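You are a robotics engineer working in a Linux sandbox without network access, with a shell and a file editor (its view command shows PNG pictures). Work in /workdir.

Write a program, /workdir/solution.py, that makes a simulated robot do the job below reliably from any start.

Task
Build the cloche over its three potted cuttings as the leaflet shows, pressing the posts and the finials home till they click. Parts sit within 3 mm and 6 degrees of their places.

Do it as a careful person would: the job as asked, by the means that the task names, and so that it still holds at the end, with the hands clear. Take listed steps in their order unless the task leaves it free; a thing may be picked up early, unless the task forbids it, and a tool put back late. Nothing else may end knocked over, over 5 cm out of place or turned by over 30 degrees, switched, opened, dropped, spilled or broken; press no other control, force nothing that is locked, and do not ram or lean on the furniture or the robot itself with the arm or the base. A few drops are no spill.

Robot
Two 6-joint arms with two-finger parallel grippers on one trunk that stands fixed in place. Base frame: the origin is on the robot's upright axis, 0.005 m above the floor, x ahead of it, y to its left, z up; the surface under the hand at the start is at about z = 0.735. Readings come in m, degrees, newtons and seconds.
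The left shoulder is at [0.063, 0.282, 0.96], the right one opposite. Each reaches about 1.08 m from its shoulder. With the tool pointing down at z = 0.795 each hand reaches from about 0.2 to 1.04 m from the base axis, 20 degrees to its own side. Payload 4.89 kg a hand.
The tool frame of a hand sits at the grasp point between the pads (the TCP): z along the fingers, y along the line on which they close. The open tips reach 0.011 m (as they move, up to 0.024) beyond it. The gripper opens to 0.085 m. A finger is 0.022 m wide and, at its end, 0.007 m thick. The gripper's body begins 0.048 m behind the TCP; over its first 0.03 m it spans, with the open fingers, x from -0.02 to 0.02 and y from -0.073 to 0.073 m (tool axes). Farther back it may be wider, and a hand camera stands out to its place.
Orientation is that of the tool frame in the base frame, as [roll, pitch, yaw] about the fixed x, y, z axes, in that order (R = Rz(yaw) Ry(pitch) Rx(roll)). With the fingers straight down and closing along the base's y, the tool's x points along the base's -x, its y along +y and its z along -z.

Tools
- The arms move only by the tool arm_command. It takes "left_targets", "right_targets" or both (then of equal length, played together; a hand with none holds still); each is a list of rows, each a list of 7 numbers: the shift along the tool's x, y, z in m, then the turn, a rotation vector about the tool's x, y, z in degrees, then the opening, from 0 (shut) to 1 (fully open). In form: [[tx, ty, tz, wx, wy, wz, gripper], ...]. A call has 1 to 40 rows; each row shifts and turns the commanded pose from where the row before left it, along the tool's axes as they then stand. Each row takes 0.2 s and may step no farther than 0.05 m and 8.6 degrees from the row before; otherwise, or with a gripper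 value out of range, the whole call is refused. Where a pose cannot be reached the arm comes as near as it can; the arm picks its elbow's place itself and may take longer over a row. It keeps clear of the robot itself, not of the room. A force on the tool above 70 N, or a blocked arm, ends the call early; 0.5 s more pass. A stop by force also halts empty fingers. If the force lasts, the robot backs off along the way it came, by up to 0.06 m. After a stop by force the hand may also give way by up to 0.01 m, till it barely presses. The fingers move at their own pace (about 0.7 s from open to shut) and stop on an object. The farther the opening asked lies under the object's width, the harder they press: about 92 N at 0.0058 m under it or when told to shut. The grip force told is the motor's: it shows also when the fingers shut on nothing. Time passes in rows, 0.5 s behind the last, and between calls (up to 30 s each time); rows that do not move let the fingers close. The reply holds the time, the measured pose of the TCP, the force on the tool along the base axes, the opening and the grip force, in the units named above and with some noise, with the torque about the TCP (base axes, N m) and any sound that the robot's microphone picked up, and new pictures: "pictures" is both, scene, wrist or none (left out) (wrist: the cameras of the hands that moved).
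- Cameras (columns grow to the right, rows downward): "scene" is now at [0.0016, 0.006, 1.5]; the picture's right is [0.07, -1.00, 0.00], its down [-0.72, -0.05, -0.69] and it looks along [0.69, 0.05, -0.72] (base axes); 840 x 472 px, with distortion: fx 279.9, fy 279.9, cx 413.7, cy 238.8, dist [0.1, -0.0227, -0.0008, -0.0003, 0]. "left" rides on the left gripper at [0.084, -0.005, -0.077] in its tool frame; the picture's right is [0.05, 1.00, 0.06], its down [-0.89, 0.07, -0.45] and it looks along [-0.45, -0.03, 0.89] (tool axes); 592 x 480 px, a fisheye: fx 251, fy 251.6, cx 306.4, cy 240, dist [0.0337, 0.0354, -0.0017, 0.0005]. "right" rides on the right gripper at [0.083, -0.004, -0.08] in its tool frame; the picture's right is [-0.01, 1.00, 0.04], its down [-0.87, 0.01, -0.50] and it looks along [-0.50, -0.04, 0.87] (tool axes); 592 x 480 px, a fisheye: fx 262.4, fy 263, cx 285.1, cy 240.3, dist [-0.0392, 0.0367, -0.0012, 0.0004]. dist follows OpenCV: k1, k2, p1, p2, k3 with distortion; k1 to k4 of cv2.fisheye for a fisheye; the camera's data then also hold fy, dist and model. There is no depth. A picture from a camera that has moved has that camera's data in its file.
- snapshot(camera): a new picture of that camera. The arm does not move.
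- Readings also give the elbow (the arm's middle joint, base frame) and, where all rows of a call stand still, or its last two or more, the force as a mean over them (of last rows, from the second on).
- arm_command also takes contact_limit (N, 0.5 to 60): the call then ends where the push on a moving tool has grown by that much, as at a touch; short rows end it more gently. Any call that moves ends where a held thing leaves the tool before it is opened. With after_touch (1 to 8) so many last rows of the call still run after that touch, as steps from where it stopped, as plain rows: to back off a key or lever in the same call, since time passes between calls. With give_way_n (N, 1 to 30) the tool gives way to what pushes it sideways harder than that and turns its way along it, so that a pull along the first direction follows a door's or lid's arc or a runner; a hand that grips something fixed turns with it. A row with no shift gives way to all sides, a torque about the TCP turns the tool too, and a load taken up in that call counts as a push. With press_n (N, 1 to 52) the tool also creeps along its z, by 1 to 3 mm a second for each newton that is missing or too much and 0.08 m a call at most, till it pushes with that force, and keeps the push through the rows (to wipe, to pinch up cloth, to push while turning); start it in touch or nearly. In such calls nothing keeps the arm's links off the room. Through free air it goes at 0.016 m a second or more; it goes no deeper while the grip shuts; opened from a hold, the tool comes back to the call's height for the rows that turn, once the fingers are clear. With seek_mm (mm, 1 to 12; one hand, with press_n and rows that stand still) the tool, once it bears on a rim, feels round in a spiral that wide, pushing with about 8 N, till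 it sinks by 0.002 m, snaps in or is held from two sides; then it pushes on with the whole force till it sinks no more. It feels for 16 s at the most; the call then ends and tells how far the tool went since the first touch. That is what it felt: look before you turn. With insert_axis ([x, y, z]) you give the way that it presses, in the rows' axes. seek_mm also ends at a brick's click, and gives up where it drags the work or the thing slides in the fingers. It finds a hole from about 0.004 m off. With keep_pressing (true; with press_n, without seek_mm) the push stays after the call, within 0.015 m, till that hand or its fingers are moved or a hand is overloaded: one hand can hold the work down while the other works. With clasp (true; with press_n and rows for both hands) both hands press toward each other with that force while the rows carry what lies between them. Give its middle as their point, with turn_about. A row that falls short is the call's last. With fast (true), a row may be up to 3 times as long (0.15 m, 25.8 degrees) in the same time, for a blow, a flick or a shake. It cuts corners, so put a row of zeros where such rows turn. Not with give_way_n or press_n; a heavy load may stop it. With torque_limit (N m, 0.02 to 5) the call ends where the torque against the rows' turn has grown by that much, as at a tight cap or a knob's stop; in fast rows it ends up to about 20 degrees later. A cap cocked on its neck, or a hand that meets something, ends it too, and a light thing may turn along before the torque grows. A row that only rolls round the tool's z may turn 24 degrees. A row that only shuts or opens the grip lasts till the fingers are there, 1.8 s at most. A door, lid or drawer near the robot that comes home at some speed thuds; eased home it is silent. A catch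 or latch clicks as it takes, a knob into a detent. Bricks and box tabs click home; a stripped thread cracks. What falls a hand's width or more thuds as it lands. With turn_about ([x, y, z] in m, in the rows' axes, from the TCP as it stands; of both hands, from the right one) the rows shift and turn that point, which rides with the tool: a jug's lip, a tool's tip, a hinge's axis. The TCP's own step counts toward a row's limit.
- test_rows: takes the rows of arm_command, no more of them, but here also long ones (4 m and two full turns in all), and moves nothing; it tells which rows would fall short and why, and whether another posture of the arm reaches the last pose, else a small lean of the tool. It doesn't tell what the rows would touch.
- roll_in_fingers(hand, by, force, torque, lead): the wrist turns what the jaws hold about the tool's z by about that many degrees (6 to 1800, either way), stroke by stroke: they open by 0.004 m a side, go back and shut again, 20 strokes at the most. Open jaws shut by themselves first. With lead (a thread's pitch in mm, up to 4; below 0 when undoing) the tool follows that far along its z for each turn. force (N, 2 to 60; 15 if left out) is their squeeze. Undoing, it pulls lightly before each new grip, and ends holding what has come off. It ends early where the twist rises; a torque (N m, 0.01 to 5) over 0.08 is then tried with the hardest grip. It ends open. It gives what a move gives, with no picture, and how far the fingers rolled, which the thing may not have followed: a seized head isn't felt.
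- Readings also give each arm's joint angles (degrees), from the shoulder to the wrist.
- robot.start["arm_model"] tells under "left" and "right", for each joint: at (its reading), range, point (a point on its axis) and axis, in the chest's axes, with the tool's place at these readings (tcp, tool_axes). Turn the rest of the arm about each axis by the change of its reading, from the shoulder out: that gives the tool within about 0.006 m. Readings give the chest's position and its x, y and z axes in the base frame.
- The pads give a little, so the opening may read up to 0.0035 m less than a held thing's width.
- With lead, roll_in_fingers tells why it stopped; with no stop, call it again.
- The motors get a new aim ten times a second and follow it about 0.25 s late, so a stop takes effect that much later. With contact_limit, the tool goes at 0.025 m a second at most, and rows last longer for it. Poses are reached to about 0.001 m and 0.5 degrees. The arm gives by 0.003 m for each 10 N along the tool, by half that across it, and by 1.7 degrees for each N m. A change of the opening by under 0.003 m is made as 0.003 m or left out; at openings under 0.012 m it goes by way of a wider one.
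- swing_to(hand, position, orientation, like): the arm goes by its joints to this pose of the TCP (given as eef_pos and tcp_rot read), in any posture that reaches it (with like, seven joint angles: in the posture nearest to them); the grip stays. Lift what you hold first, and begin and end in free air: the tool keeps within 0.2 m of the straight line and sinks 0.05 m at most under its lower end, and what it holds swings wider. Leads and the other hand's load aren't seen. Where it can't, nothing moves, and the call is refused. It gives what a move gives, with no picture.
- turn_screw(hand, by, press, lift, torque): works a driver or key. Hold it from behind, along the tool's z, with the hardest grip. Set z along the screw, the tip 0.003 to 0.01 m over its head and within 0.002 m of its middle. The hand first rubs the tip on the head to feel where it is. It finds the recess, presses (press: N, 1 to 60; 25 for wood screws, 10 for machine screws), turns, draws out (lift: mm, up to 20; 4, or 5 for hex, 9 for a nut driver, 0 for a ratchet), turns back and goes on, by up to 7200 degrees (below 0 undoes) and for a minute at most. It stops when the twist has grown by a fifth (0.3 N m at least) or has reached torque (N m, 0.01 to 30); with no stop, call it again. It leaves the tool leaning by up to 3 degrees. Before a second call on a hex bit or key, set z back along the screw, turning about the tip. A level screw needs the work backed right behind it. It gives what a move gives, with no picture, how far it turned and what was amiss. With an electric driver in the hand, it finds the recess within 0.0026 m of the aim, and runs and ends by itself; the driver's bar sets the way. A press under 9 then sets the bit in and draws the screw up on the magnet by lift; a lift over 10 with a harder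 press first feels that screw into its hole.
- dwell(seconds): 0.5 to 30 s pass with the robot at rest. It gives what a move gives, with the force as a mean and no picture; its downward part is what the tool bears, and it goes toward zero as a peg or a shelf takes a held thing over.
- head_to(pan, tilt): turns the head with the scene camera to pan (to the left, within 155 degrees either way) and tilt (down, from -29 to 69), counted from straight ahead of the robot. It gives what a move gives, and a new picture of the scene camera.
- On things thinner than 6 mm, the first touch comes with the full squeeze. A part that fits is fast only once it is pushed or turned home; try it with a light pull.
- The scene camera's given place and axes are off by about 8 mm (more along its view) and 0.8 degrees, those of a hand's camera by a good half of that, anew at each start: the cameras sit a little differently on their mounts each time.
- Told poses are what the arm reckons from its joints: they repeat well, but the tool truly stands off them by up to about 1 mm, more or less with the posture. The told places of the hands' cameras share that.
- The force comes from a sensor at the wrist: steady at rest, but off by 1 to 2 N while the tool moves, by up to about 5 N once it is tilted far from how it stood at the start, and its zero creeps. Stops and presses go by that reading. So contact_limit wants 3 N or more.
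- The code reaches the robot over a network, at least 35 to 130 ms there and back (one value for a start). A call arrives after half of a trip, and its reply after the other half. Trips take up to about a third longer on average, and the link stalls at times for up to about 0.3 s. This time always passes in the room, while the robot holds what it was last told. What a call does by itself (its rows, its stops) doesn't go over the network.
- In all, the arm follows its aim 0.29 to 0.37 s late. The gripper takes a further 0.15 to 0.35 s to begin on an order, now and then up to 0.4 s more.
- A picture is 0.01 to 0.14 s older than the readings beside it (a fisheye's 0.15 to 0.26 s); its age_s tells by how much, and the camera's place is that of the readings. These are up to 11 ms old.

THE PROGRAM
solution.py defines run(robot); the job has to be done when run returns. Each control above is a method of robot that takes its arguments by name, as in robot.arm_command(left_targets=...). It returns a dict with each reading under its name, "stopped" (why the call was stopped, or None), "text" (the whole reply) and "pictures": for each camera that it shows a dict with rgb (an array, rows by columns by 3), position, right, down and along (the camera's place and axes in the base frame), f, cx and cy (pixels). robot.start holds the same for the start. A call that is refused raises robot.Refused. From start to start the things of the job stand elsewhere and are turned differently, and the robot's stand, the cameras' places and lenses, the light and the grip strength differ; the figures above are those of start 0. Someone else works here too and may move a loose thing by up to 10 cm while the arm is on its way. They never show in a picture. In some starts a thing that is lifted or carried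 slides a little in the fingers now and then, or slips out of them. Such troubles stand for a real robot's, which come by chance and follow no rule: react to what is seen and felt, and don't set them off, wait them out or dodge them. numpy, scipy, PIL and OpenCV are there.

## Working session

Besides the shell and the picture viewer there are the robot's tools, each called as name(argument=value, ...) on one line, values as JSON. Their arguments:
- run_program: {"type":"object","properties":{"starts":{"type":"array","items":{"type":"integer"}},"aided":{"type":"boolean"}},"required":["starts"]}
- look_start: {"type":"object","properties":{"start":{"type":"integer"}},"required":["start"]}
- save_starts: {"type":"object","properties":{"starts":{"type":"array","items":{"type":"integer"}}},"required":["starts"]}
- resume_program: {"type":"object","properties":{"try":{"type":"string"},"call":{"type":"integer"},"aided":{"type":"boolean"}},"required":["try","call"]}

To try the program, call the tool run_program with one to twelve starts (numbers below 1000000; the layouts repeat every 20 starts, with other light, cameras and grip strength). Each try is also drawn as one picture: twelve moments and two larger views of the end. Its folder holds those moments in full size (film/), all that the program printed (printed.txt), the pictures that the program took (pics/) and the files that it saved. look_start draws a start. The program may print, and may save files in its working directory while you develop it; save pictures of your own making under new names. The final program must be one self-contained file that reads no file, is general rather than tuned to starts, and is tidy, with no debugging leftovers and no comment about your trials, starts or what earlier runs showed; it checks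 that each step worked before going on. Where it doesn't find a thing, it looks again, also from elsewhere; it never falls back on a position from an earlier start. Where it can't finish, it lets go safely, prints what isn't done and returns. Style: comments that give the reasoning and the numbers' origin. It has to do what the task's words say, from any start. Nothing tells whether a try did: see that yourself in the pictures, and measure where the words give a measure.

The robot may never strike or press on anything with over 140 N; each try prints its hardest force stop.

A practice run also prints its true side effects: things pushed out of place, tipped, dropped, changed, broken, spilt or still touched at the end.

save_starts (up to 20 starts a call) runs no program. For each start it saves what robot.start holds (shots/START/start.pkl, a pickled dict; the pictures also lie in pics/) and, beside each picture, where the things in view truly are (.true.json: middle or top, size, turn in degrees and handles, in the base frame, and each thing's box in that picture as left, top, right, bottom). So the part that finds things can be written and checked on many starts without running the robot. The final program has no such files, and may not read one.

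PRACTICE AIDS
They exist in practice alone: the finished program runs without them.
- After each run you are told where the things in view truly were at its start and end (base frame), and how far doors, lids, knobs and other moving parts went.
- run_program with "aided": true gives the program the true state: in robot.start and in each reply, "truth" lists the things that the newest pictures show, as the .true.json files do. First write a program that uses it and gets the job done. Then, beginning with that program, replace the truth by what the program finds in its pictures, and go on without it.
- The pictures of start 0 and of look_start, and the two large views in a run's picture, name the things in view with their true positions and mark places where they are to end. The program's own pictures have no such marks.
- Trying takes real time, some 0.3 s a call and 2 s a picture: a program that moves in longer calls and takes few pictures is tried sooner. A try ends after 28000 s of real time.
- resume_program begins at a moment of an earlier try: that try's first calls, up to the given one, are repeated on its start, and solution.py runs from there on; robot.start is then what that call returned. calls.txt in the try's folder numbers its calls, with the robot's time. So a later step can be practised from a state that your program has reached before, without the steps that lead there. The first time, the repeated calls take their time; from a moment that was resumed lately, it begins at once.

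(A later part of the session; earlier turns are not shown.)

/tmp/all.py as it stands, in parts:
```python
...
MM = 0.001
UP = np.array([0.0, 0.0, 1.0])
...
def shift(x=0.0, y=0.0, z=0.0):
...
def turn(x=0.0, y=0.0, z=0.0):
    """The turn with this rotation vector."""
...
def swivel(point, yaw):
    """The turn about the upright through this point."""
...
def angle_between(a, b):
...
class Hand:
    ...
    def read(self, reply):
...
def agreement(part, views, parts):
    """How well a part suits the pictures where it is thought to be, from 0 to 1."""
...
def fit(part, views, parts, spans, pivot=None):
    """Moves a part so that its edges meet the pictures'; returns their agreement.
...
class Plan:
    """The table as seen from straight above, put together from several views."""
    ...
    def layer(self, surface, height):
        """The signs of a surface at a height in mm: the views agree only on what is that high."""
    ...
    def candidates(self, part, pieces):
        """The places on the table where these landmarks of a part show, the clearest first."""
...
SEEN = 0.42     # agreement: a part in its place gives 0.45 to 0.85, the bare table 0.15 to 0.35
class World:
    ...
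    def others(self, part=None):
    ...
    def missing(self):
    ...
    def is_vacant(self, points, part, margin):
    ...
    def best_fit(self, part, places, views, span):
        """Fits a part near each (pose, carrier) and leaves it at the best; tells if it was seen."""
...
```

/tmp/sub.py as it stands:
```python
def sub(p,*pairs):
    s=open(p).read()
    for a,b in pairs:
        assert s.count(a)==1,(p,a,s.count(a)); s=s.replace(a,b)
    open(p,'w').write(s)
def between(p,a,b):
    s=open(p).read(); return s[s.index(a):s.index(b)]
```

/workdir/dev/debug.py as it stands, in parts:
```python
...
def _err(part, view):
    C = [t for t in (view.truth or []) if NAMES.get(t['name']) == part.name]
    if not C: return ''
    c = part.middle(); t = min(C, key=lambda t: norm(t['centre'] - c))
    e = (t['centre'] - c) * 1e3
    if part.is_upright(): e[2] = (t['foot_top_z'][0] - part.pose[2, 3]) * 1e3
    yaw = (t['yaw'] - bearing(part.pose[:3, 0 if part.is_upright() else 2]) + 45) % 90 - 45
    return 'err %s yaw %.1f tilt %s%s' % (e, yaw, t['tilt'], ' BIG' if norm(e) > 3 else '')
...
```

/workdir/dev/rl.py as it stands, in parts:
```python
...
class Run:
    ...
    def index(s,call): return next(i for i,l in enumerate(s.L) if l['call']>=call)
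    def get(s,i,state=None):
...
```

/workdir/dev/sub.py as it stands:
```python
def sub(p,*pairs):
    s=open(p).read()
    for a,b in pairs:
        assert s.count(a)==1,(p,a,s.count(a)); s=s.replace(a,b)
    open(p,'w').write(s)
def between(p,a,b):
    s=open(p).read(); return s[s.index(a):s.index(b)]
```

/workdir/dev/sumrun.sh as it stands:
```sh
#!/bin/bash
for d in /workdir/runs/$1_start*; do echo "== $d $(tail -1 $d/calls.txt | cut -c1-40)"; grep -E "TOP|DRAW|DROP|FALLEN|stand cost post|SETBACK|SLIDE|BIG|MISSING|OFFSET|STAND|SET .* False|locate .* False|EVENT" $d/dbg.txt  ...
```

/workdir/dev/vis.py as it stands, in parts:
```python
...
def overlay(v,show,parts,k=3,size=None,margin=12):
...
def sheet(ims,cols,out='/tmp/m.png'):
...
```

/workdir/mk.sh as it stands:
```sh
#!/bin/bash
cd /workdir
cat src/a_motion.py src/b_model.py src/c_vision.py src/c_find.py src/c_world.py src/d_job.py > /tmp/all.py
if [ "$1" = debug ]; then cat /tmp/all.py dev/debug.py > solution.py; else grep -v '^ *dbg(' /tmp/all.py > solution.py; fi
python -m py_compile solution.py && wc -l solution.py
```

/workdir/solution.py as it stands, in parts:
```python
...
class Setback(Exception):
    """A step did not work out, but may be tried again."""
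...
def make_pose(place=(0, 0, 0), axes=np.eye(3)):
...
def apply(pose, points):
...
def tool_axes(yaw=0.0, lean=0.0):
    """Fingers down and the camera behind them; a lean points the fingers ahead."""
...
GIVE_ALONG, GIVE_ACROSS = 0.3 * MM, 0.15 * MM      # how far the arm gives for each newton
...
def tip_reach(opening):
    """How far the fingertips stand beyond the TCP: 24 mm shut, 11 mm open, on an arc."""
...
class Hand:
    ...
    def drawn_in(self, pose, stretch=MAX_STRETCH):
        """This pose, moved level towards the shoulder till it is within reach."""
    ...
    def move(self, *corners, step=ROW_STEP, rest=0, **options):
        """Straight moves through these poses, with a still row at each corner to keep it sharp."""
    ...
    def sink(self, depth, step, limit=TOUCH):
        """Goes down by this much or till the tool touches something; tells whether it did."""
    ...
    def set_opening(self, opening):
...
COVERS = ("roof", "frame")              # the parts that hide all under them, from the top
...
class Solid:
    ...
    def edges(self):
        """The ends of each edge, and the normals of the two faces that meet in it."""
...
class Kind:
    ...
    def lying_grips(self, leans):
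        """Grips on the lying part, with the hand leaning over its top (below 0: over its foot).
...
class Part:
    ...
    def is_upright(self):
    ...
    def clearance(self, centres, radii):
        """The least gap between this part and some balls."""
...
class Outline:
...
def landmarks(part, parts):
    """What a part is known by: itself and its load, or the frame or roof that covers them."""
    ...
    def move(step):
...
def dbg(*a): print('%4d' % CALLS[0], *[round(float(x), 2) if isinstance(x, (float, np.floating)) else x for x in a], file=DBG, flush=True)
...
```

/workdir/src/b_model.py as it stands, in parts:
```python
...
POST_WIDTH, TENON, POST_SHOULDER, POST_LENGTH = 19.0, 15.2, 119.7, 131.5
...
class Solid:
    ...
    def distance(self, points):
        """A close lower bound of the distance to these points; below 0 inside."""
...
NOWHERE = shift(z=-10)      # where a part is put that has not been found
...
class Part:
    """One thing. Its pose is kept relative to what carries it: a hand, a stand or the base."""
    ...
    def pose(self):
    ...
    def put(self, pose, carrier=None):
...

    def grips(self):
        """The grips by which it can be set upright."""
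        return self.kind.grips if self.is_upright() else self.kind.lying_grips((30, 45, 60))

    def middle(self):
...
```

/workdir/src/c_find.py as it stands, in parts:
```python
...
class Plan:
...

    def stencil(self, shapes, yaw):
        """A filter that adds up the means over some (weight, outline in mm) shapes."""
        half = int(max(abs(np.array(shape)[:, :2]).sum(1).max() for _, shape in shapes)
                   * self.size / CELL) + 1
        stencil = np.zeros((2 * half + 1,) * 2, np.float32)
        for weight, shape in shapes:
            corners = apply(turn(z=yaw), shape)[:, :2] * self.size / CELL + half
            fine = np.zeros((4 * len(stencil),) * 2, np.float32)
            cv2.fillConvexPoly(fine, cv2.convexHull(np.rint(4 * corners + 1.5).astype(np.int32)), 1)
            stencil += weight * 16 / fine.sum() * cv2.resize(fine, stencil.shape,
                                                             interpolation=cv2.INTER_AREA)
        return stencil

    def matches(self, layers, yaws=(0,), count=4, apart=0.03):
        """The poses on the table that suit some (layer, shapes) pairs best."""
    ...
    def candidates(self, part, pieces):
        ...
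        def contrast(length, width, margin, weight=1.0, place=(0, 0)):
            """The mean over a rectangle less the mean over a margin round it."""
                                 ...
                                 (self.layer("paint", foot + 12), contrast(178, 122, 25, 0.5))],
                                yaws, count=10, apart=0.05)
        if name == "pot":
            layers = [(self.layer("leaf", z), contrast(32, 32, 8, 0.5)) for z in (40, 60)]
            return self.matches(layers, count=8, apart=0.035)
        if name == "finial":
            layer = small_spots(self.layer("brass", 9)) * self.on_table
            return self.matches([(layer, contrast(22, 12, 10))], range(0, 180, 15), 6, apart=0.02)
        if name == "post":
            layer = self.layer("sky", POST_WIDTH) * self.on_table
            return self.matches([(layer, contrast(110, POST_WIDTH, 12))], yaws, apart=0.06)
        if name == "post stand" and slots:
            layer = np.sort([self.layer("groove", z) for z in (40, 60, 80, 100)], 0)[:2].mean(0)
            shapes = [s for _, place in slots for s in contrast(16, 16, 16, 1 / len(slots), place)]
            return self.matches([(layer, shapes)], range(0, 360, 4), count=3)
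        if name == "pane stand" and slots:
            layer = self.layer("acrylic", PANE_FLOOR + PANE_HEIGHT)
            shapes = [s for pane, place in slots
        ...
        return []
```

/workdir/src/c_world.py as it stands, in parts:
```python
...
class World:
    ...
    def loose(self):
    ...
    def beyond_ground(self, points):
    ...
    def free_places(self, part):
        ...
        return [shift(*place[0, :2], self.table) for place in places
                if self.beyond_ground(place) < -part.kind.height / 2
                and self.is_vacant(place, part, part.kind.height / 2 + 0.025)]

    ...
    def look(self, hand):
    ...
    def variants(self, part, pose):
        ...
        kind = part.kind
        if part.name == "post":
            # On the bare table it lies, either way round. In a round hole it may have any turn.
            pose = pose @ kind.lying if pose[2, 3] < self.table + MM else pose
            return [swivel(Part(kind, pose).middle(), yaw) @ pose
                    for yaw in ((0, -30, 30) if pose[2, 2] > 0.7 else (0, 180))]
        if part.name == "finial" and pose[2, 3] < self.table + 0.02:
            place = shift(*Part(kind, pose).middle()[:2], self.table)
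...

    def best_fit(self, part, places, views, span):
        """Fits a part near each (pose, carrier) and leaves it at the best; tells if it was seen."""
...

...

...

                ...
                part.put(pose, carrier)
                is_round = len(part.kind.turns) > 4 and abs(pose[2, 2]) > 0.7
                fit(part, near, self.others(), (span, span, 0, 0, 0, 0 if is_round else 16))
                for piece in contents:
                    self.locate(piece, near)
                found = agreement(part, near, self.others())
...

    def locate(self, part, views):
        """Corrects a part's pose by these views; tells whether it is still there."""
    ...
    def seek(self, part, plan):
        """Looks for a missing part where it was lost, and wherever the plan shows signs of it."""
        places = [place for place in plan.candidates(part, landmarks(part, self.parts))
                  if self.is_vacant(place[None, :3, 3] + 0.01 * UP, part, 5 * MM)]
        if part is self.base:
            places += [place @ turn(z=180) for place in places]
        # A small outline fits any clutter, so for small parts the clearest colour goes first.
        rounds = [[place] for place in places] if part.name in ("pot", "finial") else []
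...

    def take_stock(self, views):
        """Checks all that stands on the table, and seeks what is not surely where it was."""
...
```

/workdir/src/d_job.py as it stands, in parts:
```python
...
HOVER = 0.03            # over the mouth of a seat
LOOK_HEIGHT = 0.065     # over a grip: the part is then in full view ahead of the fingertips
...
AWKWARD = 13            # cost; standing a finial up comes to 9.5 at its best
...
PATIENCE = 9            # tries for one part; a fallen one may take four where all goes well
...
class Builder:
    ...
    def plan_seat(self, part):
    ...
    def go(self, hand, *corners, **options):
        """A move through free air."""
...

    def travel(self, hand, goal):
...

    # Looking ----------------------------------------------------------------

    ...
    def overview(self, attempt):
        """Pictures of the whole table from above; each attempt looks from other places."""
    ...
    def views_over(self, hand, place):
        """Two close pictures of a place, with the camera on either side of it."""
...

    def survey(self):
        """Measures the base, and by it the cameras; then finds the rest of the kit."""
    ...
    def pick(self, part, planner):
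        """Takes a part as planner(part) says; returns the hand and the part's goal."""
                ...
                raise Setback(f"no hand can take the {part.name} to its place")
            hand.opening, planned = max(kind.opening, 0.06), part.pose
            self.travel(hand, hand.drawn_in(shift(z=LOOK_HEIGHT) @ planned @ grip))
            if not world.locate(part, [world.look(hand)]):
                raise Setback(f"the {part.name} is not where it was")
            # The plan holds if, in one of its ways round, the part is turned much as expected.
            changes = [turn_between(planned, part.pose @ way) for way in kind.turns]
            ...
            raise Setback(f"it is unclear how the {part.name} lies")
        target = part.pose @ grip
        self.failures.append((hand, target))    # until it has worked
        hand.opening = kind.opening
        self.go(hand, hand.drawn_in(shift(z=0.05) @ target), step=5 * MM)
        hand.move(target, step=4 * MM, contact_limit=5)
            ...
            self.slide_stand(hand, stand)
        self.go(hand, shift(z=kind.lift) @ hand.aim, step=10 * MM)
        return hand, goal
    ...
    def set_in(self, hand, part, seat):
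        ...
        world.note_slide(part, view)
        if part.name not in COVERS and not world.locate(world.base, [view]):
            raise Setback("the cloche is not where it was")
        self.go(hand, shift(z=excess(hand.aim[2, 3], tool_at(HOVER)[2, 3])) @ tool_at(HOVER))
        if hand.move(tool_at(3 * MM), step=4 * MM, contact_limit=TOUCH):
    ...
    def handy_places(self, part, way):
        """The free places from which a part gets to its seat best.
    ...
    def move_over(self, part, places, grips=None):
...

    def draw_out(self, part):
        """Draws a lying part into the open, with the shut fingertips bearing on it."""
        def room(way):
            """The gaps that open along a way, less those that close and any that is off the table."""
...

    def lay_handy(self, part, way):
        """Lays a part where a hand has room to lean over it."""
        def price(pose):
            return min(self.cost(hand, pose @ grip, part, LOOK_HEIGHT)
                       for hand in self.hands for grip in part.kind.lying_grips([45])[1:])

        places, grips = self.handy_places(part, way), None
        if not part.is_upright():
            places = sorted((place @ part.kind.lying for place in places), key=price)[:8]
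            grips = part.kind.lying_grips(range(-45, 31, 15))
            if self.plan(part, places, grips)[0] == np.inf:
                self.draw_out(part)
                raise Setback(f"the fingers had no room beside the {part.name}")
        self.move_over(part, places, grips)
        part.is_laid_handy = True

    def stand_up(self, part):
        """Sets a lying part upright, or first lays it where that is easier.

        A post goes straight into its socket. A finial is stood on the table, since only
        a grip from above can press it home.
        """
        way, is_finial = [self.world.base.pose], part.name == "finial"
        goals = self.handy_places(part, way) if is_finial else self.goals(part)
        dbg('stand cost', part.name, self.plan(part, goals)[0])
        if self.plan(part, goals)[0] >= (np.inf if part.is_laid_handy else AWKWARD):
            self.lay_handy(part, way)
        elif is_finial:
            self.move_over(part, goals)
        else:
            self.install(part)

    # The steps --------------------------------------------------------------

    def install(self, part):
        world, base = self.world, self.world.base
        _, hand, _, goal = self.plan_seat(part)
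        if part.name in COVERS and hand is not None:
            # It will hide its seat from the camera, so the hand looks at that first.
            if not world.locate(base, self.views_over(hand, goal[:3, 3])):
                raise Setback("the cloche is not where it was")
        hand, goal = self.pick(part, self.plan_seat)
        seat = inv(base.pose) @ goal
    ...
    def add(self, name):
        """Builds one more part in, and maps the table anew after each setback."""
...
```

```bash
cd /workdir && dev/sumrun.sh 024 | awk '{k=$2$3$4$5; if (c[k]++<3 || $1=="==") print; if ($1=="==") delete c}'; cd dev; python - <<'EOF'
from rl import *
ims=[]
for d in ('024_start40','024_start25','024_start32'):
    r=Run(d); n=len(r.L)
    ids=[i for i in range(n-24,n) if r.L[i]['side']=='left' and abs(r.L[i]['tool'][0,0]+1)<.01]
    ims+=[r.get(i)[1].rgb.astype(np.uint8) for i in (ids[1],ids[2])]
sheet(ims,2)
EOF
```

```text
== /workdir/runs/024_start22 177 384.7 s snapshot
  78 DROP
  95 stock post MISSING
 130 DROP
 147 FALLEN grooved post [0.577, -0.016, 0.743] h 10 tilt 90 yaw -112.0
 147 stock post MISSING
 147 stand cost post 10.39
wiggles: 0 bears: 0 snaps: 3
ValueError: min() iterable argument is empty
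== /workdir/runs/024_start25 308 812.0 s arm_command
  78 DROP
  95 FALLEN grooved post [0.509, 0.116, 0.748] h 11 tilt 90 yaw 65.0
  95 stock post MISSING
 128 DROP
 145 FALLEN grooved post [0.509, 0.116, 0.748] h 11 tilt 90 yaw 65.0
 145 stock post MISSING
 145 stock post MISSING
 145 SETBACK the post is not to be seen
 165 SETBACK the post is not to be seen
 185 SETBACK the post is not to be seen
wiggles: 0 bears: 0 snaps: 2
Not built in: pot, pot, pot, post, post, short pane, short pane, long pane, long pane, frame, roof, finial, finial.
== /workdir/runs/024_start32 337 880.2 s arm_command
  76 DROP
  93 FALLEN grooved post [0.516, 0.279, 0.754] h 10 tilt 90 yaw -119.0
 127 DROP
 144 FALLEN grooved post [0.723, 0.056, 0.754] h 10 tilt 90 yaw -8.0
 144 FALLEN grooved post [0.516, 0.279, 0.754] h 10 tilt 90 yaw -119.0
 144 stock post MISSING
 144 stand cost post 20.72
 148 SETBACK the fingers had no room beside the post
 167 stock post MISSING
 167 stand cost post 21.18
 171 SETBACK the fingers had no room beside the post
 190 stock post MISSING
 190 stand cost post 21.32
 194 SETBACK the fingers had no room beside the post
 213 stand cost post inf
 236 stand cost post 20.86
 259 stand cost post inf
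 262 DRAW [-12.4 -46.4   0. ] [1.1 0.3 1.4] [-0.3  0.1 -0.1]
 263 DRAWN [1.  1.  0.3] [-13.1 -46.1   0. ]
 283 stand cost post inf
 286 DRAW [-12.4 -46.4   0. ] [0.6 0.5 0.9] [0.1 0.5 0.1]
 287 DRAWN [0.5 0.9 0.3] [-13.  -46.1   0.1]
 307 stand cost post 18.36
 330 stand cost post 18.0
wiggles: 0 bears: 0 snaps: 2
Not built in: pot, pot, pot, post, post, short pane, short pane, long pane, long pane, frame, roof, finial, finial.
== /workdir/runs/024_start40 333 932.0 s arm_command
  74 EVENT crash None
  74 DROP
  91 FALLEN potted coleus cutting [-1.184, -15.587, -60.014] h -60748 tilt 102 yaw -40.0
  91 FALLEN grooved post [0.615, 0.131, 0.744] h 10 tilt 90 yaw 94.0
  91 stock pot MISSING
  91 stock post MISSING
 128 DROP
 145 FALLEN potted coleus cutting [-1.184, -15.587, -60.014] h -60748 tilt 102 yaw -40.0
 145 FALLEN grooved post [0.615, 0.131, 0.744] h 10 tilt 90 yaw 94.0
 145 FALLEN grooved post [0.847, 0.056, 0.758] h 24 tilt 75 yaw -164.0
 145 stock pot MISSING
 145 stock post MISSING
 145 stock post MISSING
 145 SETBACK the post is not to be seen
 165 stock pot MISSING
 165 SETBACK the post is not to be seen
 185 SETBACK the post is not to be seen
 205 stand cost post inf
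 208 DRAW [-33.9 -33.9   0. ] [-0.1  0.1  1.3] [-0.2 -1.1  1.6]
 209 DRAWN [0.4 0.5 0.1] [-33.9 -35.4   1.2]
 210 SETBACK the fingers had no room beside the post
 229 stand cost post inf
 232 DRAW [-33.9 -33.9   0. ] [ 0.3 -0.1  0.9] [-0.5  0.5  1.5]
 233 DRAWN [0.  0.1 0.2] [-34.4 -34.2   1.5]
 234 SETBACK the fingers had no room beside the post
 253 stand cost post inf
 256 DRAW [-33.9 -33.9   0. ] [ 0.2 -0.2  1.2] [-0.5  1.4  1.4]
 257 DRAWN [0.1 0.1 0.5] [-34.6 -33.2   1.5]
 258 SETBACK the fingers had no room beside the post
 281 DRAWN [0.  0.2 0.3] [-32.7 -36.    1.2]
 305 DRAWN [-0.3 -0.1 -0.1] [-34.  -34.6   1.2]
 329 DRAWN [-0.3  0.2  0. ] [-33.5 -34.6   1.3]
wiggles: 0 bears: 0 snaps: 2
Not built in: pot, pot, pot, post, post, short pane, short pane, long pane, long pane, frame, roof, finial, finial.
```

View /tmp/m.png

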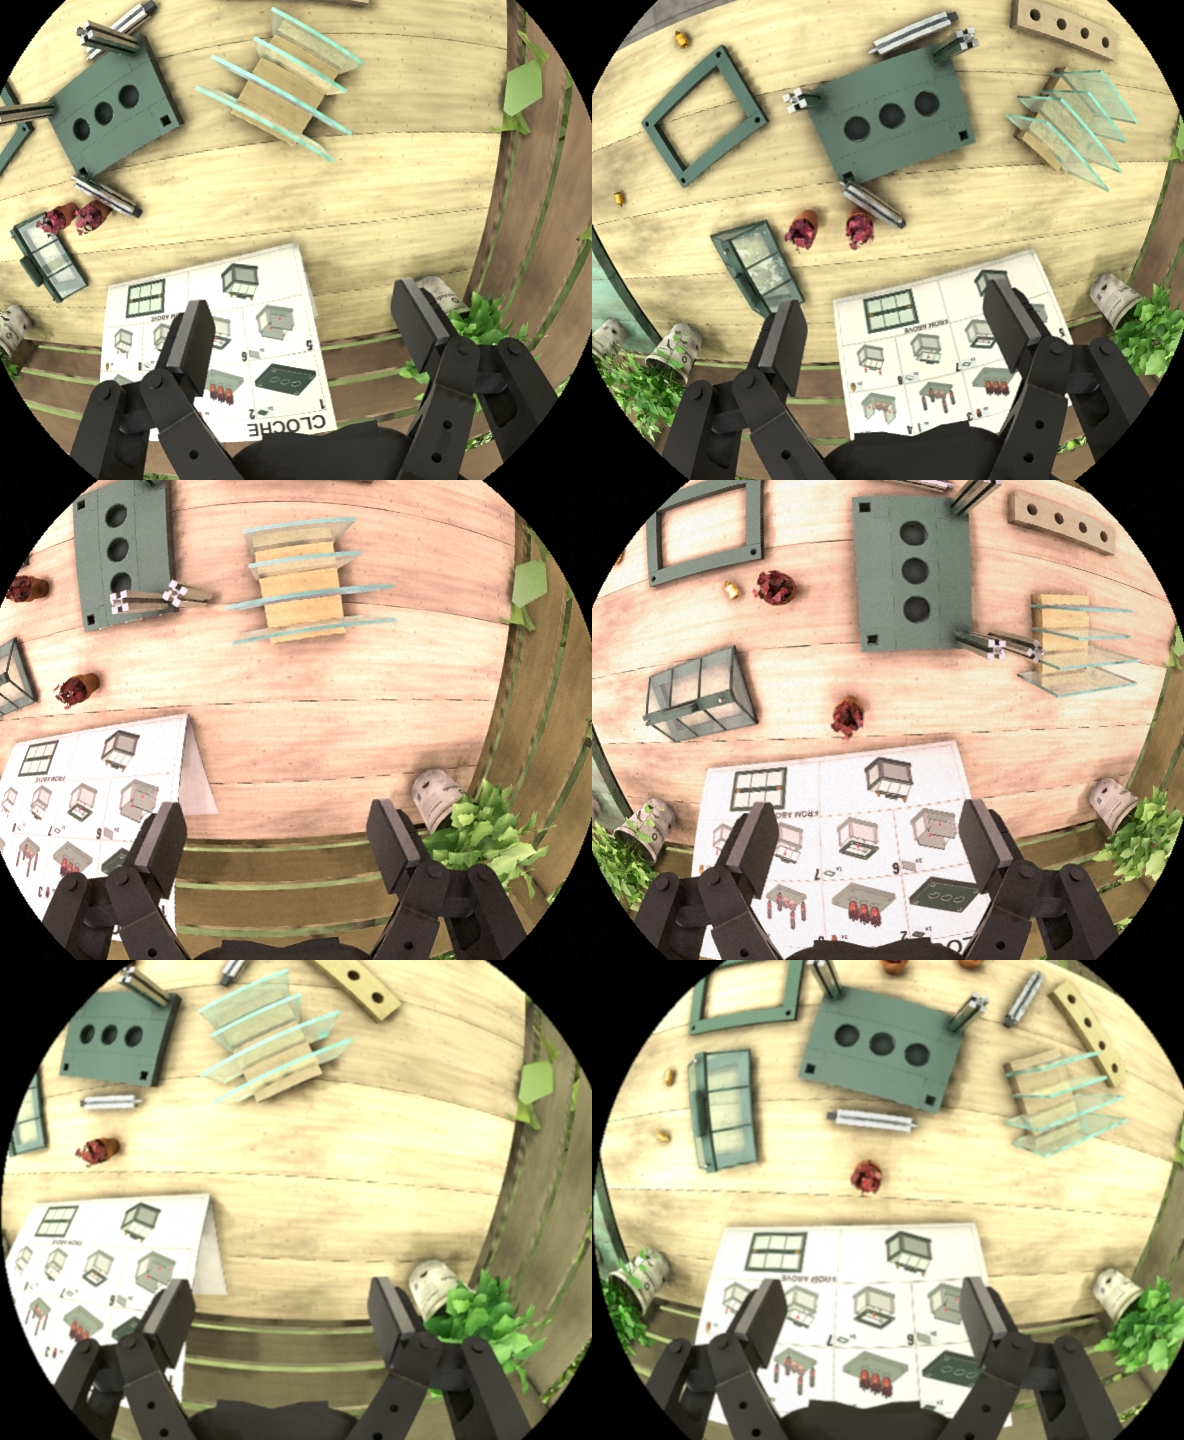

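```bash
cd /workdir && ./mk.sh debug && cd dev && export OMP_NUM_THREADS=1 && cat > t_post.py <<'EOF'
from rl import *
ims=[]
for d,call in (('024_start22',95),('024_start22',147),('024_start25',145),('024_start32',144),('024_start40',145),('024_start40',165)):
    r=Run(d); i=r.index(call); w=r.get(i)[0]; V=[r.get(k,i)[1] for k in range(i-7,i+1)]
    plan=Plan(V,w.table,w.scale); part=[p for p in w.missing() if p.name=='post'][0]
    T={tuple(t['centre']):t['tilt'] for v in V for t in v.truth if t['name']=='grooved post' and t['foot_top_z'][0]<w.table+.004}
    print(d,call,T)
    for c in plan.candidates(part,[part]):
        ok=w.is_vacant(c[None,:3,3]+0.01*UP,part,5*MM); SEEN=0.01
        w.best_fit(part,[(c,None)],V,9); near=sorted(V,key=lambda v:distance(v.tool,c))[:4]
        print('   ',c[:2,3]*1e3,ok,'%.2f'%agreement(part,near,w.others()),part.middle()*1e3); part.put(NOWHERE)
    ims.append((np.dstack([plan.layer('sky',19),plan.on_table*.5,plan.layer('sky',19)*plan.on_table*2]).clip(0,1)*255).astype(np.uint8).transpose(1,0,2))
sheet(ims,2)
EOF
python t_post.py
```

```text
1782 solution.py
024_start22 95 {(0.609, 0.212, 0.8): 0}
    [1000.  -85.] True 0.04 [    0.       0.   -9933.17]
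    [945. 200.] True 0.03 [    0.       0.   -9933.17]
    [987.5 -25. ] True 0.05 [    0.       0.   -9933.17]
    [960.  122.5] True 0.03 [    0.       0.   -9933.17]
024_start22 147 {(0.609, 0.212, 0.8): 0, (0.577, -0.016, 0.743): 90}
    [577.5 -17.5] True 0.67 [577.38 -17.71 742.61]
    [1000.  -85.] True 0.10 [    0.       0.   -9933.17]
    [945. 200.] True 0.15 [    0.       0.   -9933.17]
    [985. -10.] True 0.11 [    0.       0.   -9933.17]
024_start25 145 {(0.733, 0.248, 0.806): 0, (0.509, 0.116, 0.748): 90}
    [ 945. -175.] True 0.02 [    0.       0.   -9932.69]
    [905.  157.5] True 0.02 [    0.       0.   -9932.69]
    [ 935. -115.] True 0.02 [    0.       0.   -9932.69]
    [927.5 -52.5] True 0.02 [    0.       0.   -9932.69]
024_start32 144 {(0.723, 0.056, 0.754): 90, (0.516, 0.279, 0.754): 90}
    [515. 280.] False 0.64 [516.36 279.36 752.87]
    [ 890. -165.] True 0.05 [    0.       0.   -9936.26]
    [887.5 167.5] True 0.07 [    0.       0.   -9936.26]
    [797.5 150. ] True 0.07 [    0.       0.   -9936.26]
024_start40 145 {(0.615, 0.131, 0.744): 90, (0.847, 0.056, 0.758): 75}
    [1025.   10.] True 0.02 [    0.       0.   -9935.51]
    [980.  297.5] True 0.04 [    0.       0.   -9935.51]
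    [1012.5   82.5] True 0.25 [    0.       0.   -9935.51]
    [990.  232.5] True 0.04 [    0.       0.   -9935.51]
024_start40 165 {(0.615, 0.131, 0.744): 90, (0.847, 0.056, 0.758): 75}
    [980.  297.5] True 0.05 [    0.       0.   -9935.51]
    [1025.   10.] True 0.05 [    0.       0.   -9935.51]
    [990.  232.5] True 0.05 [    0.       0.   -9935.51]
    [1012.5   82.5] True 0.12 [    0.       0.   -9935.51]
```

View /tmp/m.png

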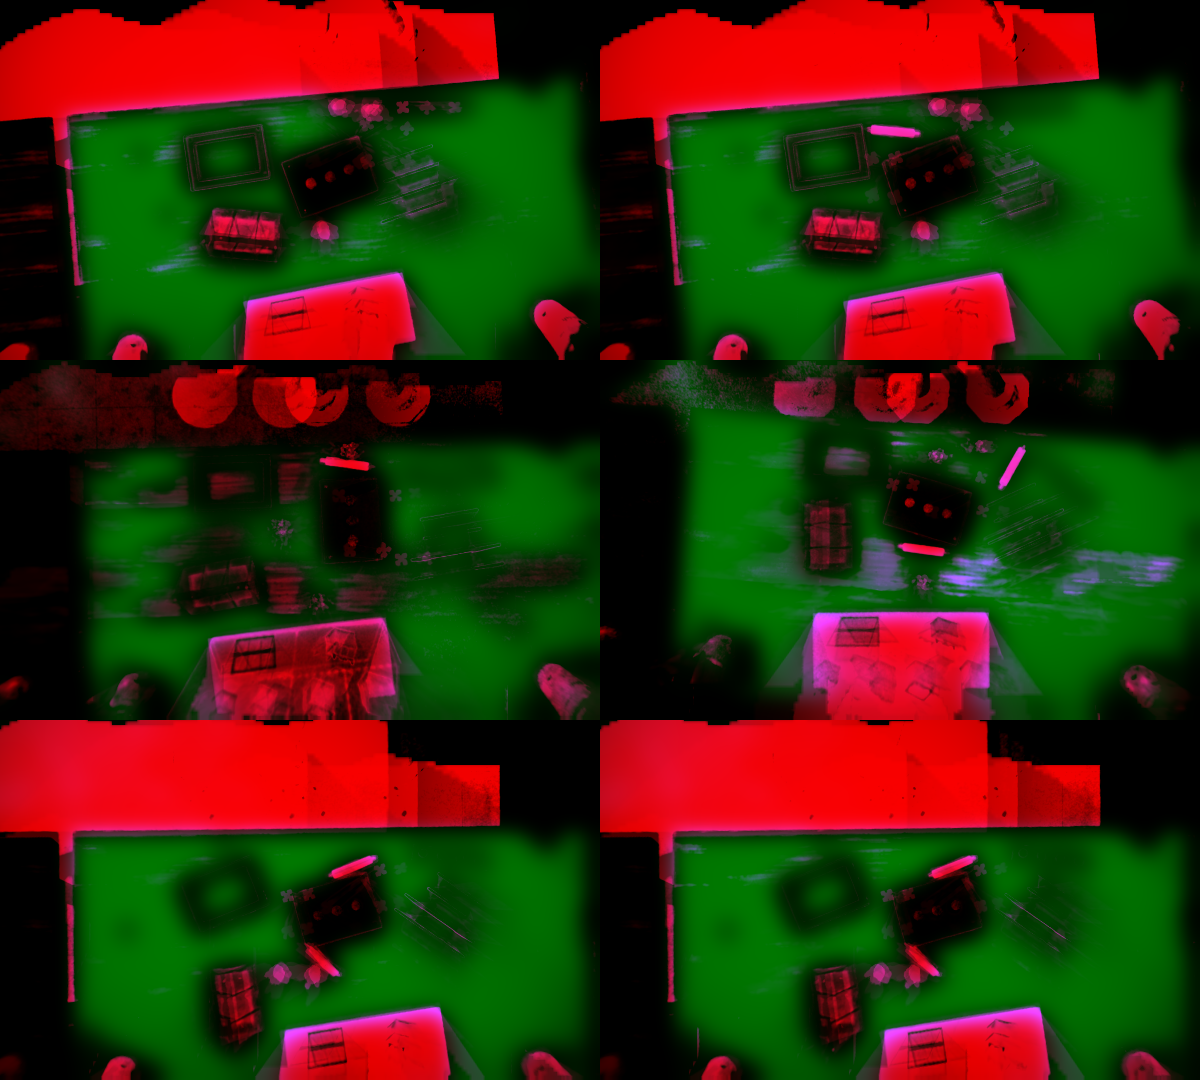

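```bash
cd /workdir && python - <<'EOF'
exec(open('dev/sub.py').read())
F='src/c_find.py'
sub(F,(between(F,'        if name == "post":\n','        if name == "pane stand"'),'''        if name == "post":
            lying = self.matches([(self.layer("sky", POST_WIDTH), contrast(110, POST_WIDTH, 12))],
                                 yaws, count=3, apart=0.06)
            return ([place @ part.kind.lying for place in lying]
                    + self.matches([(self.uprights(), contrast(16, 16, 16))], count=6))
        if name == "post stand" and slots:
            shapes = [s for _, place in slots for s in contrast(16, 16, 16, 1 / len(slots), place)]
            return self.matches([(self.uprights(), shapes)], range(0, 360, 4), count=3)
'''),
('''    def stencil(self''','''    def uprights(self):
        """The signs of standing posts: grooves that show at all heights, or all but one."""
        return np.sort([self.layer("groove", z) for z in (40, 60, 80, 100)], 0)[:2].mean(0)

    def stencil(self'''))
W='src/c_world.py'
sub(W,(between(W,'        if part.name == "post":\n','        if part.name == "finial" and pose'),'''        if part.name == "post":     # a round hole takes it at any turn; it lies either way round
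            return [swivel(Part(kind, pose).middle(), yaw) @ pose if pose[2, 2] > 0.7 else
                    pose @ swivel_end(yaw) for yaw in (0,)]
'''))
sub(W,(between(W,'        if part.name == "post":  ','        if part.name == "finial" and pose'),'''        if part.name == "post" and pose[2, 2] > 0.7:    # the stand's holes are round
            return [pose @ turn(z=yaw) for yaw in (0, -30, 30)]
        if part.name == "post":
            return [pose, pose @ shift(z=kind.height) @ turn(x=180)]
'''),
('''                is_round = len(part.kind.turns) > 4 and abs(pose[2, 2]) > 0.7
                fit(part, near, self.others(), (span, span, 0, 0, 0, 0 if is_round else 16))
''','''                is_round = len(part.kind.turns) > 4 and abs(pose[2, 2]) > 0.7
                askew = 8 * part.is_askew() * (len(near) > 1)
                fit(part, near, self.others(), (span, span, *[askew] * 3, 0 if is_round else 16))
'''),
('''                  if self.is_vacant(place[None, :3, 3] + 0.01 * UP, part, 5 * MM)]
''','''                  if self.is_vacant(Part(part.kind, place).middle()[None], part, 5 * MM)]
'''),
('''        # A small outline fits''','''        if part.name == "post":
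            places += self.askew(part, places)
        # A small outline fits'''),
('''    def best_fit(''','''    def askew(self, post, places):
        """A fallen post may also lie with one end on something, or lean in the mouth of a hole."""
        middle = shift(z=post.kind.height / 2)
        return ([shift(z=0.013) @ place @ middle @ turn(y=slope) @ inv(middle)
                 for place in places if place[2, 2] < 0.7 for slope in (-12, 12)]
                + [shift(z=0.007) @ place @ turn(z=way) @ turn(x=16)
                   for place, _ in post.haunts if place[2, 2] > 0.7 for way in range(0, 360, 45)])

    def best_fit('''))
sub('src/b_model.py',('''    def grips(self):''','''    def is_askew(self):
        """Whether it neither stands nor lies flat."""
        return 0.07 < abs(self.pose[2, 2]) < 0.997

    def grips(self):'''))
EOF
./mk.sh debug; cd dev; export OMP_NUM_THREADS=1; grep -E "DROP|FALLEN" ../runs/023_start25/dbg.txt; cat > t_post.py <<'EOF'
from rl import *
ims=[]
for d,call in (('023_start25',-1),('023_start25',-9),('024_start22',95),('024_start25',145),('024_start32',144),('024_start40',145),('024_start40',165)):
    r=Run(d); i=r.index(call) if call>0 else len(r.L)+call; w=r.get(i)[0]; V=[r.get(k,i)[1] for k in range(i-7,i+1)]
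    plan=Plan(V,w.table,w.scale); w0=r.get(21)[0]
    T={tuple(t['centre']):t['tilt'] for v in V for t in v.truth if t['name']=='grooved post'}
    print(d,call,T)
    for part in [p for p in w.missing() if p.name=='post']:
        part.haunts=[(w0.parts[w.parts.index(part)].pose,w.parts[1])]; t0=time.time()
        w.seek(part,plan); near=sorted(V,key=lambda v:distance(v.tool,part.pose))[:4]
        print('   %.2f'%agreement(part,near,w.others()),part.middle()*1e3,'tilt %.1f'%angle_between(part.pose[:3,2],UP),'%.0fs'%(time.time()-t0),flush=True)
        if part.is_askew(): ims+=[overlay(v,[part],w.others(),size=280) for v in near]
sheet(ims,4)
EOF
python t_post.py
```

```text
1801 solution.py
  52 DROP pot 0.07
  61 DROP post 0.08
  70 DROP post 0.1
  79 DROP long pane 0.06
 114 FALLEN potted coleus cutting [-0.024, -15.537, -59.959] h -60696 tilt 4 yaw -75.0
 114 FALLEN grooved post [0.534, 0.276, 0.813] h 76 tilt 21 yaw 18.0
023_start25 -1 {(0.533, 0.444, 0.813): 0, (0.533, 0.395, 0.813): 0, (0.532, 0.347, 0.813): 0, (0.534, 0.276, 0.813): 21}
   0.64 [534.02 271.38 817.48] tilt 21.4 9s
   0.63 [531.23 343.23 803.9 ] tilt 0.0 11s
023_start25 -9 {(0.533, 0.444, 0.813): 0, (0.533, 0.395, 0.813): 0, (0.532, 0.347, 0.813): 0, (0.534, 0.276, 0.813): 21}
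   0.62 [532.74 276.16 816.68] tilt 20.4 12s
   0.65 [530.23 344.93 810.91] tilt 0.0 11s
024_start22 95 {(0.609, 0.212, 0.8): 0, (0.606, 0.137, 0.81): 0, (0.512, 0.29, 0.807): 0, (0.513, 0.242, 0.807): 0}
   0.74 [608.84 211.22 799.79] tilt 0.0 9s
024_start25 145 {(0.559, 0.182, 0.816): 0, (0.733, 0.248, 0.806): 0, (0.735, 0.193, 0.816): 0, (0.509, 0.116, 0.748): 90}
   0.72 [507.52 115.03 746.86] tilt 90.0 12s
   0.64 [732.34 246.71 804.44] tilt 0.0 11s
024_start32 144 {(0.723, 0.056, 0.754): 90, (0.516, 0.279, 0.754): 90, (0.542, 0.006, 0.817): 0, (0.59, 0.165, 0.817): 0}
   0.71 [723.09  56.06 752.87] tilt 90.0 12s
024_start40 145 {(0.615, 0.131, 0.744): 90, (0.649, 0.157, 0.809): 0, (0.847, 0.056, 0.758): 75, (0.694, -0.005, 0.809): 0}
   0.71 [615.38 131.27 743.4 ] tilt 90.0 11s
   0.72 [847.43  55.51 757.7 ] tilt 74.9 10s
024_start40 165 {(0.615, 0.131, 0.744): 90, (0.649, 0.157, 0.809): 0, (0.847, 0.056, 0.758): 75, (0.694, -0.005, 0.809): 0}
   0.72 [847.32  55.6  757.75] tilt 74.6 12s
   0.69 [615.18 130.83 743.4 ] tilt 90.0 11s
```

View /tmp/m.png

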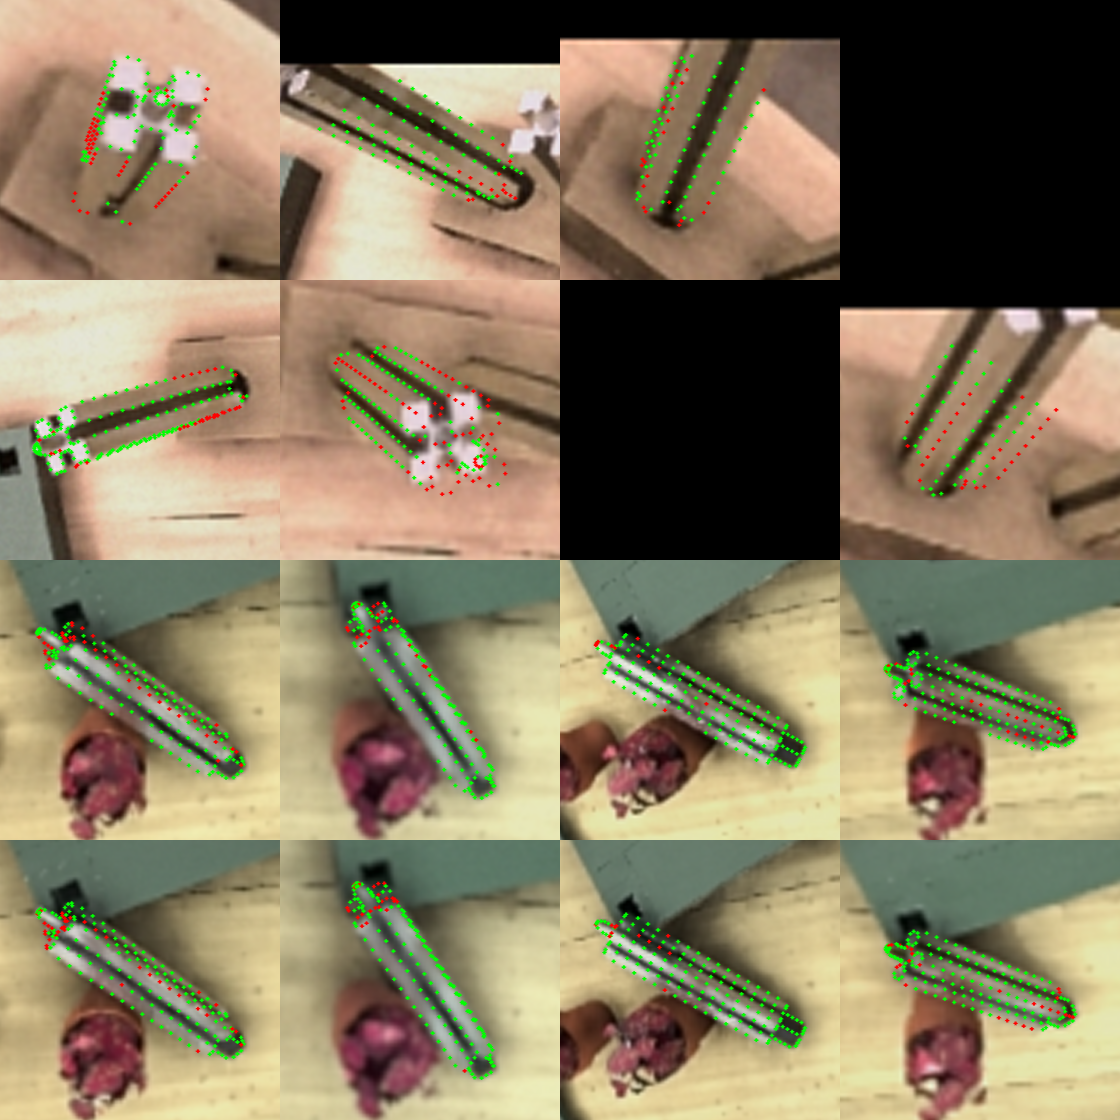

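```bash
cd /workdir && python - <<'EOF'
exec(open('dev/sub.py').read())
W='src/c_world.py'; J='src/d_job.py'
sub(W,('''        places = [place for place in plan.candidates(part, landmarks(part, self.parts))
                  if self.is_vacant(Part(part.kind, place).middle()[None], part, 5 * MM)]
''','''        places = [place for place in plan.candidates(part, landmarks(part, self.parts))
                  for x, y, _ in [Part(part.kind, place).middle()]
                  if self.is_vacant([(x, y, self.table + 0.01)], part, 5 * MM)]
'''),
('''                if self.beyond_ground(place) < -part.kind.height / 2
                and self.is_vacant(place, part, part.kind.height / 2 + 0.025)]''',
'''                if self.beyond_ground(place) < -0.015 and self.is_vacant(place, part, 0.04)]'''),
('''    # Looking ---''','''    def room(self, part, pose):
        """The gap round a part at this pose, to other things and to where the table may end."""
        points = apply(pose, part.kind.edges[:, 0])
        return min(0.035 - self.beyond_ground(points),
                   *(other.clearance(points, 0) for other in self.others(part)))

    # Looking ---'''))
sub(J,(between(J,'    def draw_out(','    # The steps ---'),'''    def lay_handy(self, part, way):
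        """Lays a part where a hand has room to lean over it; tells whether that could be done."""
        def price(pose):
            return min(self.cost(hand, pose @ grip, part, LOOK_HEIGHT)
                       for hand in self.hands for grip in part.kind.lying_grips([45])[1:])

        places, grips = self.handy_places(part, way), None
        if not part.is_upright():
            places = sorted((place @ part.kind.lying for place in places), key=price)
            places = [place for place in places if self.world.room(part, place) > 0.015][:8]
            grips = part.kind.lying_grips(range(-45, 31, 15))
        is_possible = self.plan(part, places, grips)[0] < np.inf
        if is_possible:
            self.move_over(part, places, grips)
        part.is_laid_handy = True
        return is_possible

    def draw_out(self, part):
        """Draws a lying part out of a tight spot, with the shut fingertips bearing on it."""
        def openness(way):
            gaps = [self.world.room(part, shift(*t * way) @ part.pose) for t in np.arange(5) / 4]
            return sum(gaps) + 20 * min(gaps)

        way = max((0.05 * turn(z=yaw)[:3, 0] for yaw in range(0, 360, 15)), key=openness)
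        top = shift(*part.middle() + part.kind.width / 2 * UP)
        touches = [(hand, top @ tool_axes(yaw, lean) @ shift(z=-tip_reach(0)))
                   for hand in self.hands for yaw in range(0, 360, 15) for lean in (0, 20, 40)]
        costs = [max(self.cost(hand, end, part, HOVER, 0) for end in (pose, shift(*way) @ pose))
                 for hand, pose in touches]
        if min(costs) == np.inf:
            raise Setback(f"no hand can get at the {part.name}")
        hand, pose = touches[np.argmin(costs)]
        hand.opening = 0
        self.travel(hand, shift(z=HOVER) @ pose)
        if hand.sink(HOVER + 3 * MM, 2 * MM):
            hand.move(shift(z=-8 * GIVE_ALONG) @ hand.aim)      # 8 N, ten times a post's weight
            dbg('DRAW', way / MM, hand.force, (hand.pose - pose)[:3, 3] / MM, angle_between(pose[:3, 2], -UP))
            hand.move(shift(*way) @ hand.aim, step=4 * MM, contact_limit=15)
            dbg('DRAWN', hand.force, (hand.pose - pose)[:3, 3] / MM)
            part.put(shift(*(hand.pose - pose)[:2, 3]) @ part.pose)
        self.go(hand, hand.drawn_in(shift(z=LOOK_HEIGHT) @ hand.aim))
        self.check(part, [self.world.look(hand)])

    def stand_up(self, part):
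        """Sets a lying part upright, or first brings it to where that is easier.

        A post goes straight into its socket. A finial is stood on the table, since only
        a grip from above can press it home.
        """
        way, is_finial = [self.world.base.pose], part.name == "finial"
        goals = self.handy_places(part, way) if is_finial else self.goals(part)
        cost = self.plan(part, goals)[0]
        dbg('stand cost', part.name, cost)
        if cost > AWKWARD and not part.is_laid_handy and self.lay_handy(part, way):
            return
        if cost == np.inf:
            part.is_laid_handy = False
            self.draw_out(part)
        elif is_finial:
            self.move_over(part, goals)
        else:
            self.install(part)

'''),
('''    def survey(self):''','''    def check(self, part, views):
        if not self.world.locate(part, views):
            raise Setback(f"the {part.name} is not where it was")

    def survey(self):'''),
('''            hand.opening, planned = max(kind.opening, 0.06), part.pose
            self.travel(hand, hand.drawn_in(shift(z=LOOK_HEIGHT) @ planned @ grip))
            if not world.locate(part, [world.look(hand)]):
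                raise Setback(f"the {part.name} is not where it was")
''','''            # It takes several views to tell a tilt.
            views = self.views_over(hand, part.middle() + 0.06 * UP) if part.is_askew() else []
            hand.opening, planned = max(kind.opening, 0.06), part.pose
            self.travel(hand, hand.drawn_in(shift(z=LOOK_HEIGHT) @ planned @ grip))
            self.check(part, views + [world.look(hand)])
'''),
('''        target = part.pose @ grip
''','''        target, way_out = part.pose @ grip, part.pose[:3, 2] if part.is_upright() else UP
'''),
("hand.drawn_in(shift(z=0.05) @ target)","hand.drawn_in(shift(*0.05 * way_out) @ target)"),
("self.go(hand, shift(z=kind.lift) @ hand.aim, step=10 * MM)","self.go(hand, shift(*kind.lift * way_out) @ hand.aim, step=10 * MM)"),
('''        if part.name not in COVERS and not world.locate(world.base, [view]):
            raise Setback("the cloche is not where it was")
''','''        if part.name not in COVERS:
            self.check(world.base, [view])
'''),
('''            if not world.locate(base, self.views_over(hand, goal[:3, 3])):
                raise Setback("the cloche is not where it was")
''','''            self.check(base, self.views_over(hand, goal[:3, 3]))
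'''))
EOF
cat > dev/drop2.py <<'EOF'

def _fallen(w, V):
    T = {}
    for v in V:
        for t in v.truth: T[t['name'], tuple(np.round(t['centre'], 2))] = t
    for t in T.values():
        if t['tilt'] > 1 and 'finial' not in t['name']: dbg('FALLEN', t['name'], t['centre'], 'h %.0f' % ((t['centre'][2] - w.table) * 1e3), 'tilt', t['tilt'], 'yaw', t['yaw'])
def _drops(b):
    global PATIENCE; PATIENCE = 6
    b.survey(); w = b.world; rng = np.random.default_rng(int(w.base.pose[0, 3] * 1e5))
    for k in range(3): b.add('pot')
    for k in range(4):
        part = min([p for p in w.loose() if p.name == 'post'], key=lambda p: b.plan_seat(p)[0])
        hand, goal = b.pick(part, b.plan_seat)
        t = rng.uniform(0.05, 0.6); spot = (1 - t) * part.pose[:3, 3] + t * goal[:3, 3]; spot[2] = w.table + 0.15
        pose = make_pose(spot, (turn(*rng.normal(0, 3, 2), 0) @ part.pose)[:3, :3]) @ inv(part.local)
        b.travel(hand, hand.drawn_in(pose))
        hand.set_opening(0.06); part.put(NOWHERE); dbg('DROP')
        V = b.overview(0); _fallen(w, V); w.take_stock(V)
        b.add('post')
Builder.build = _drops
EOF
./mk.sh debug; cat dev/drop2.py >> solution.py
```

```text
1817 solution.py
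```

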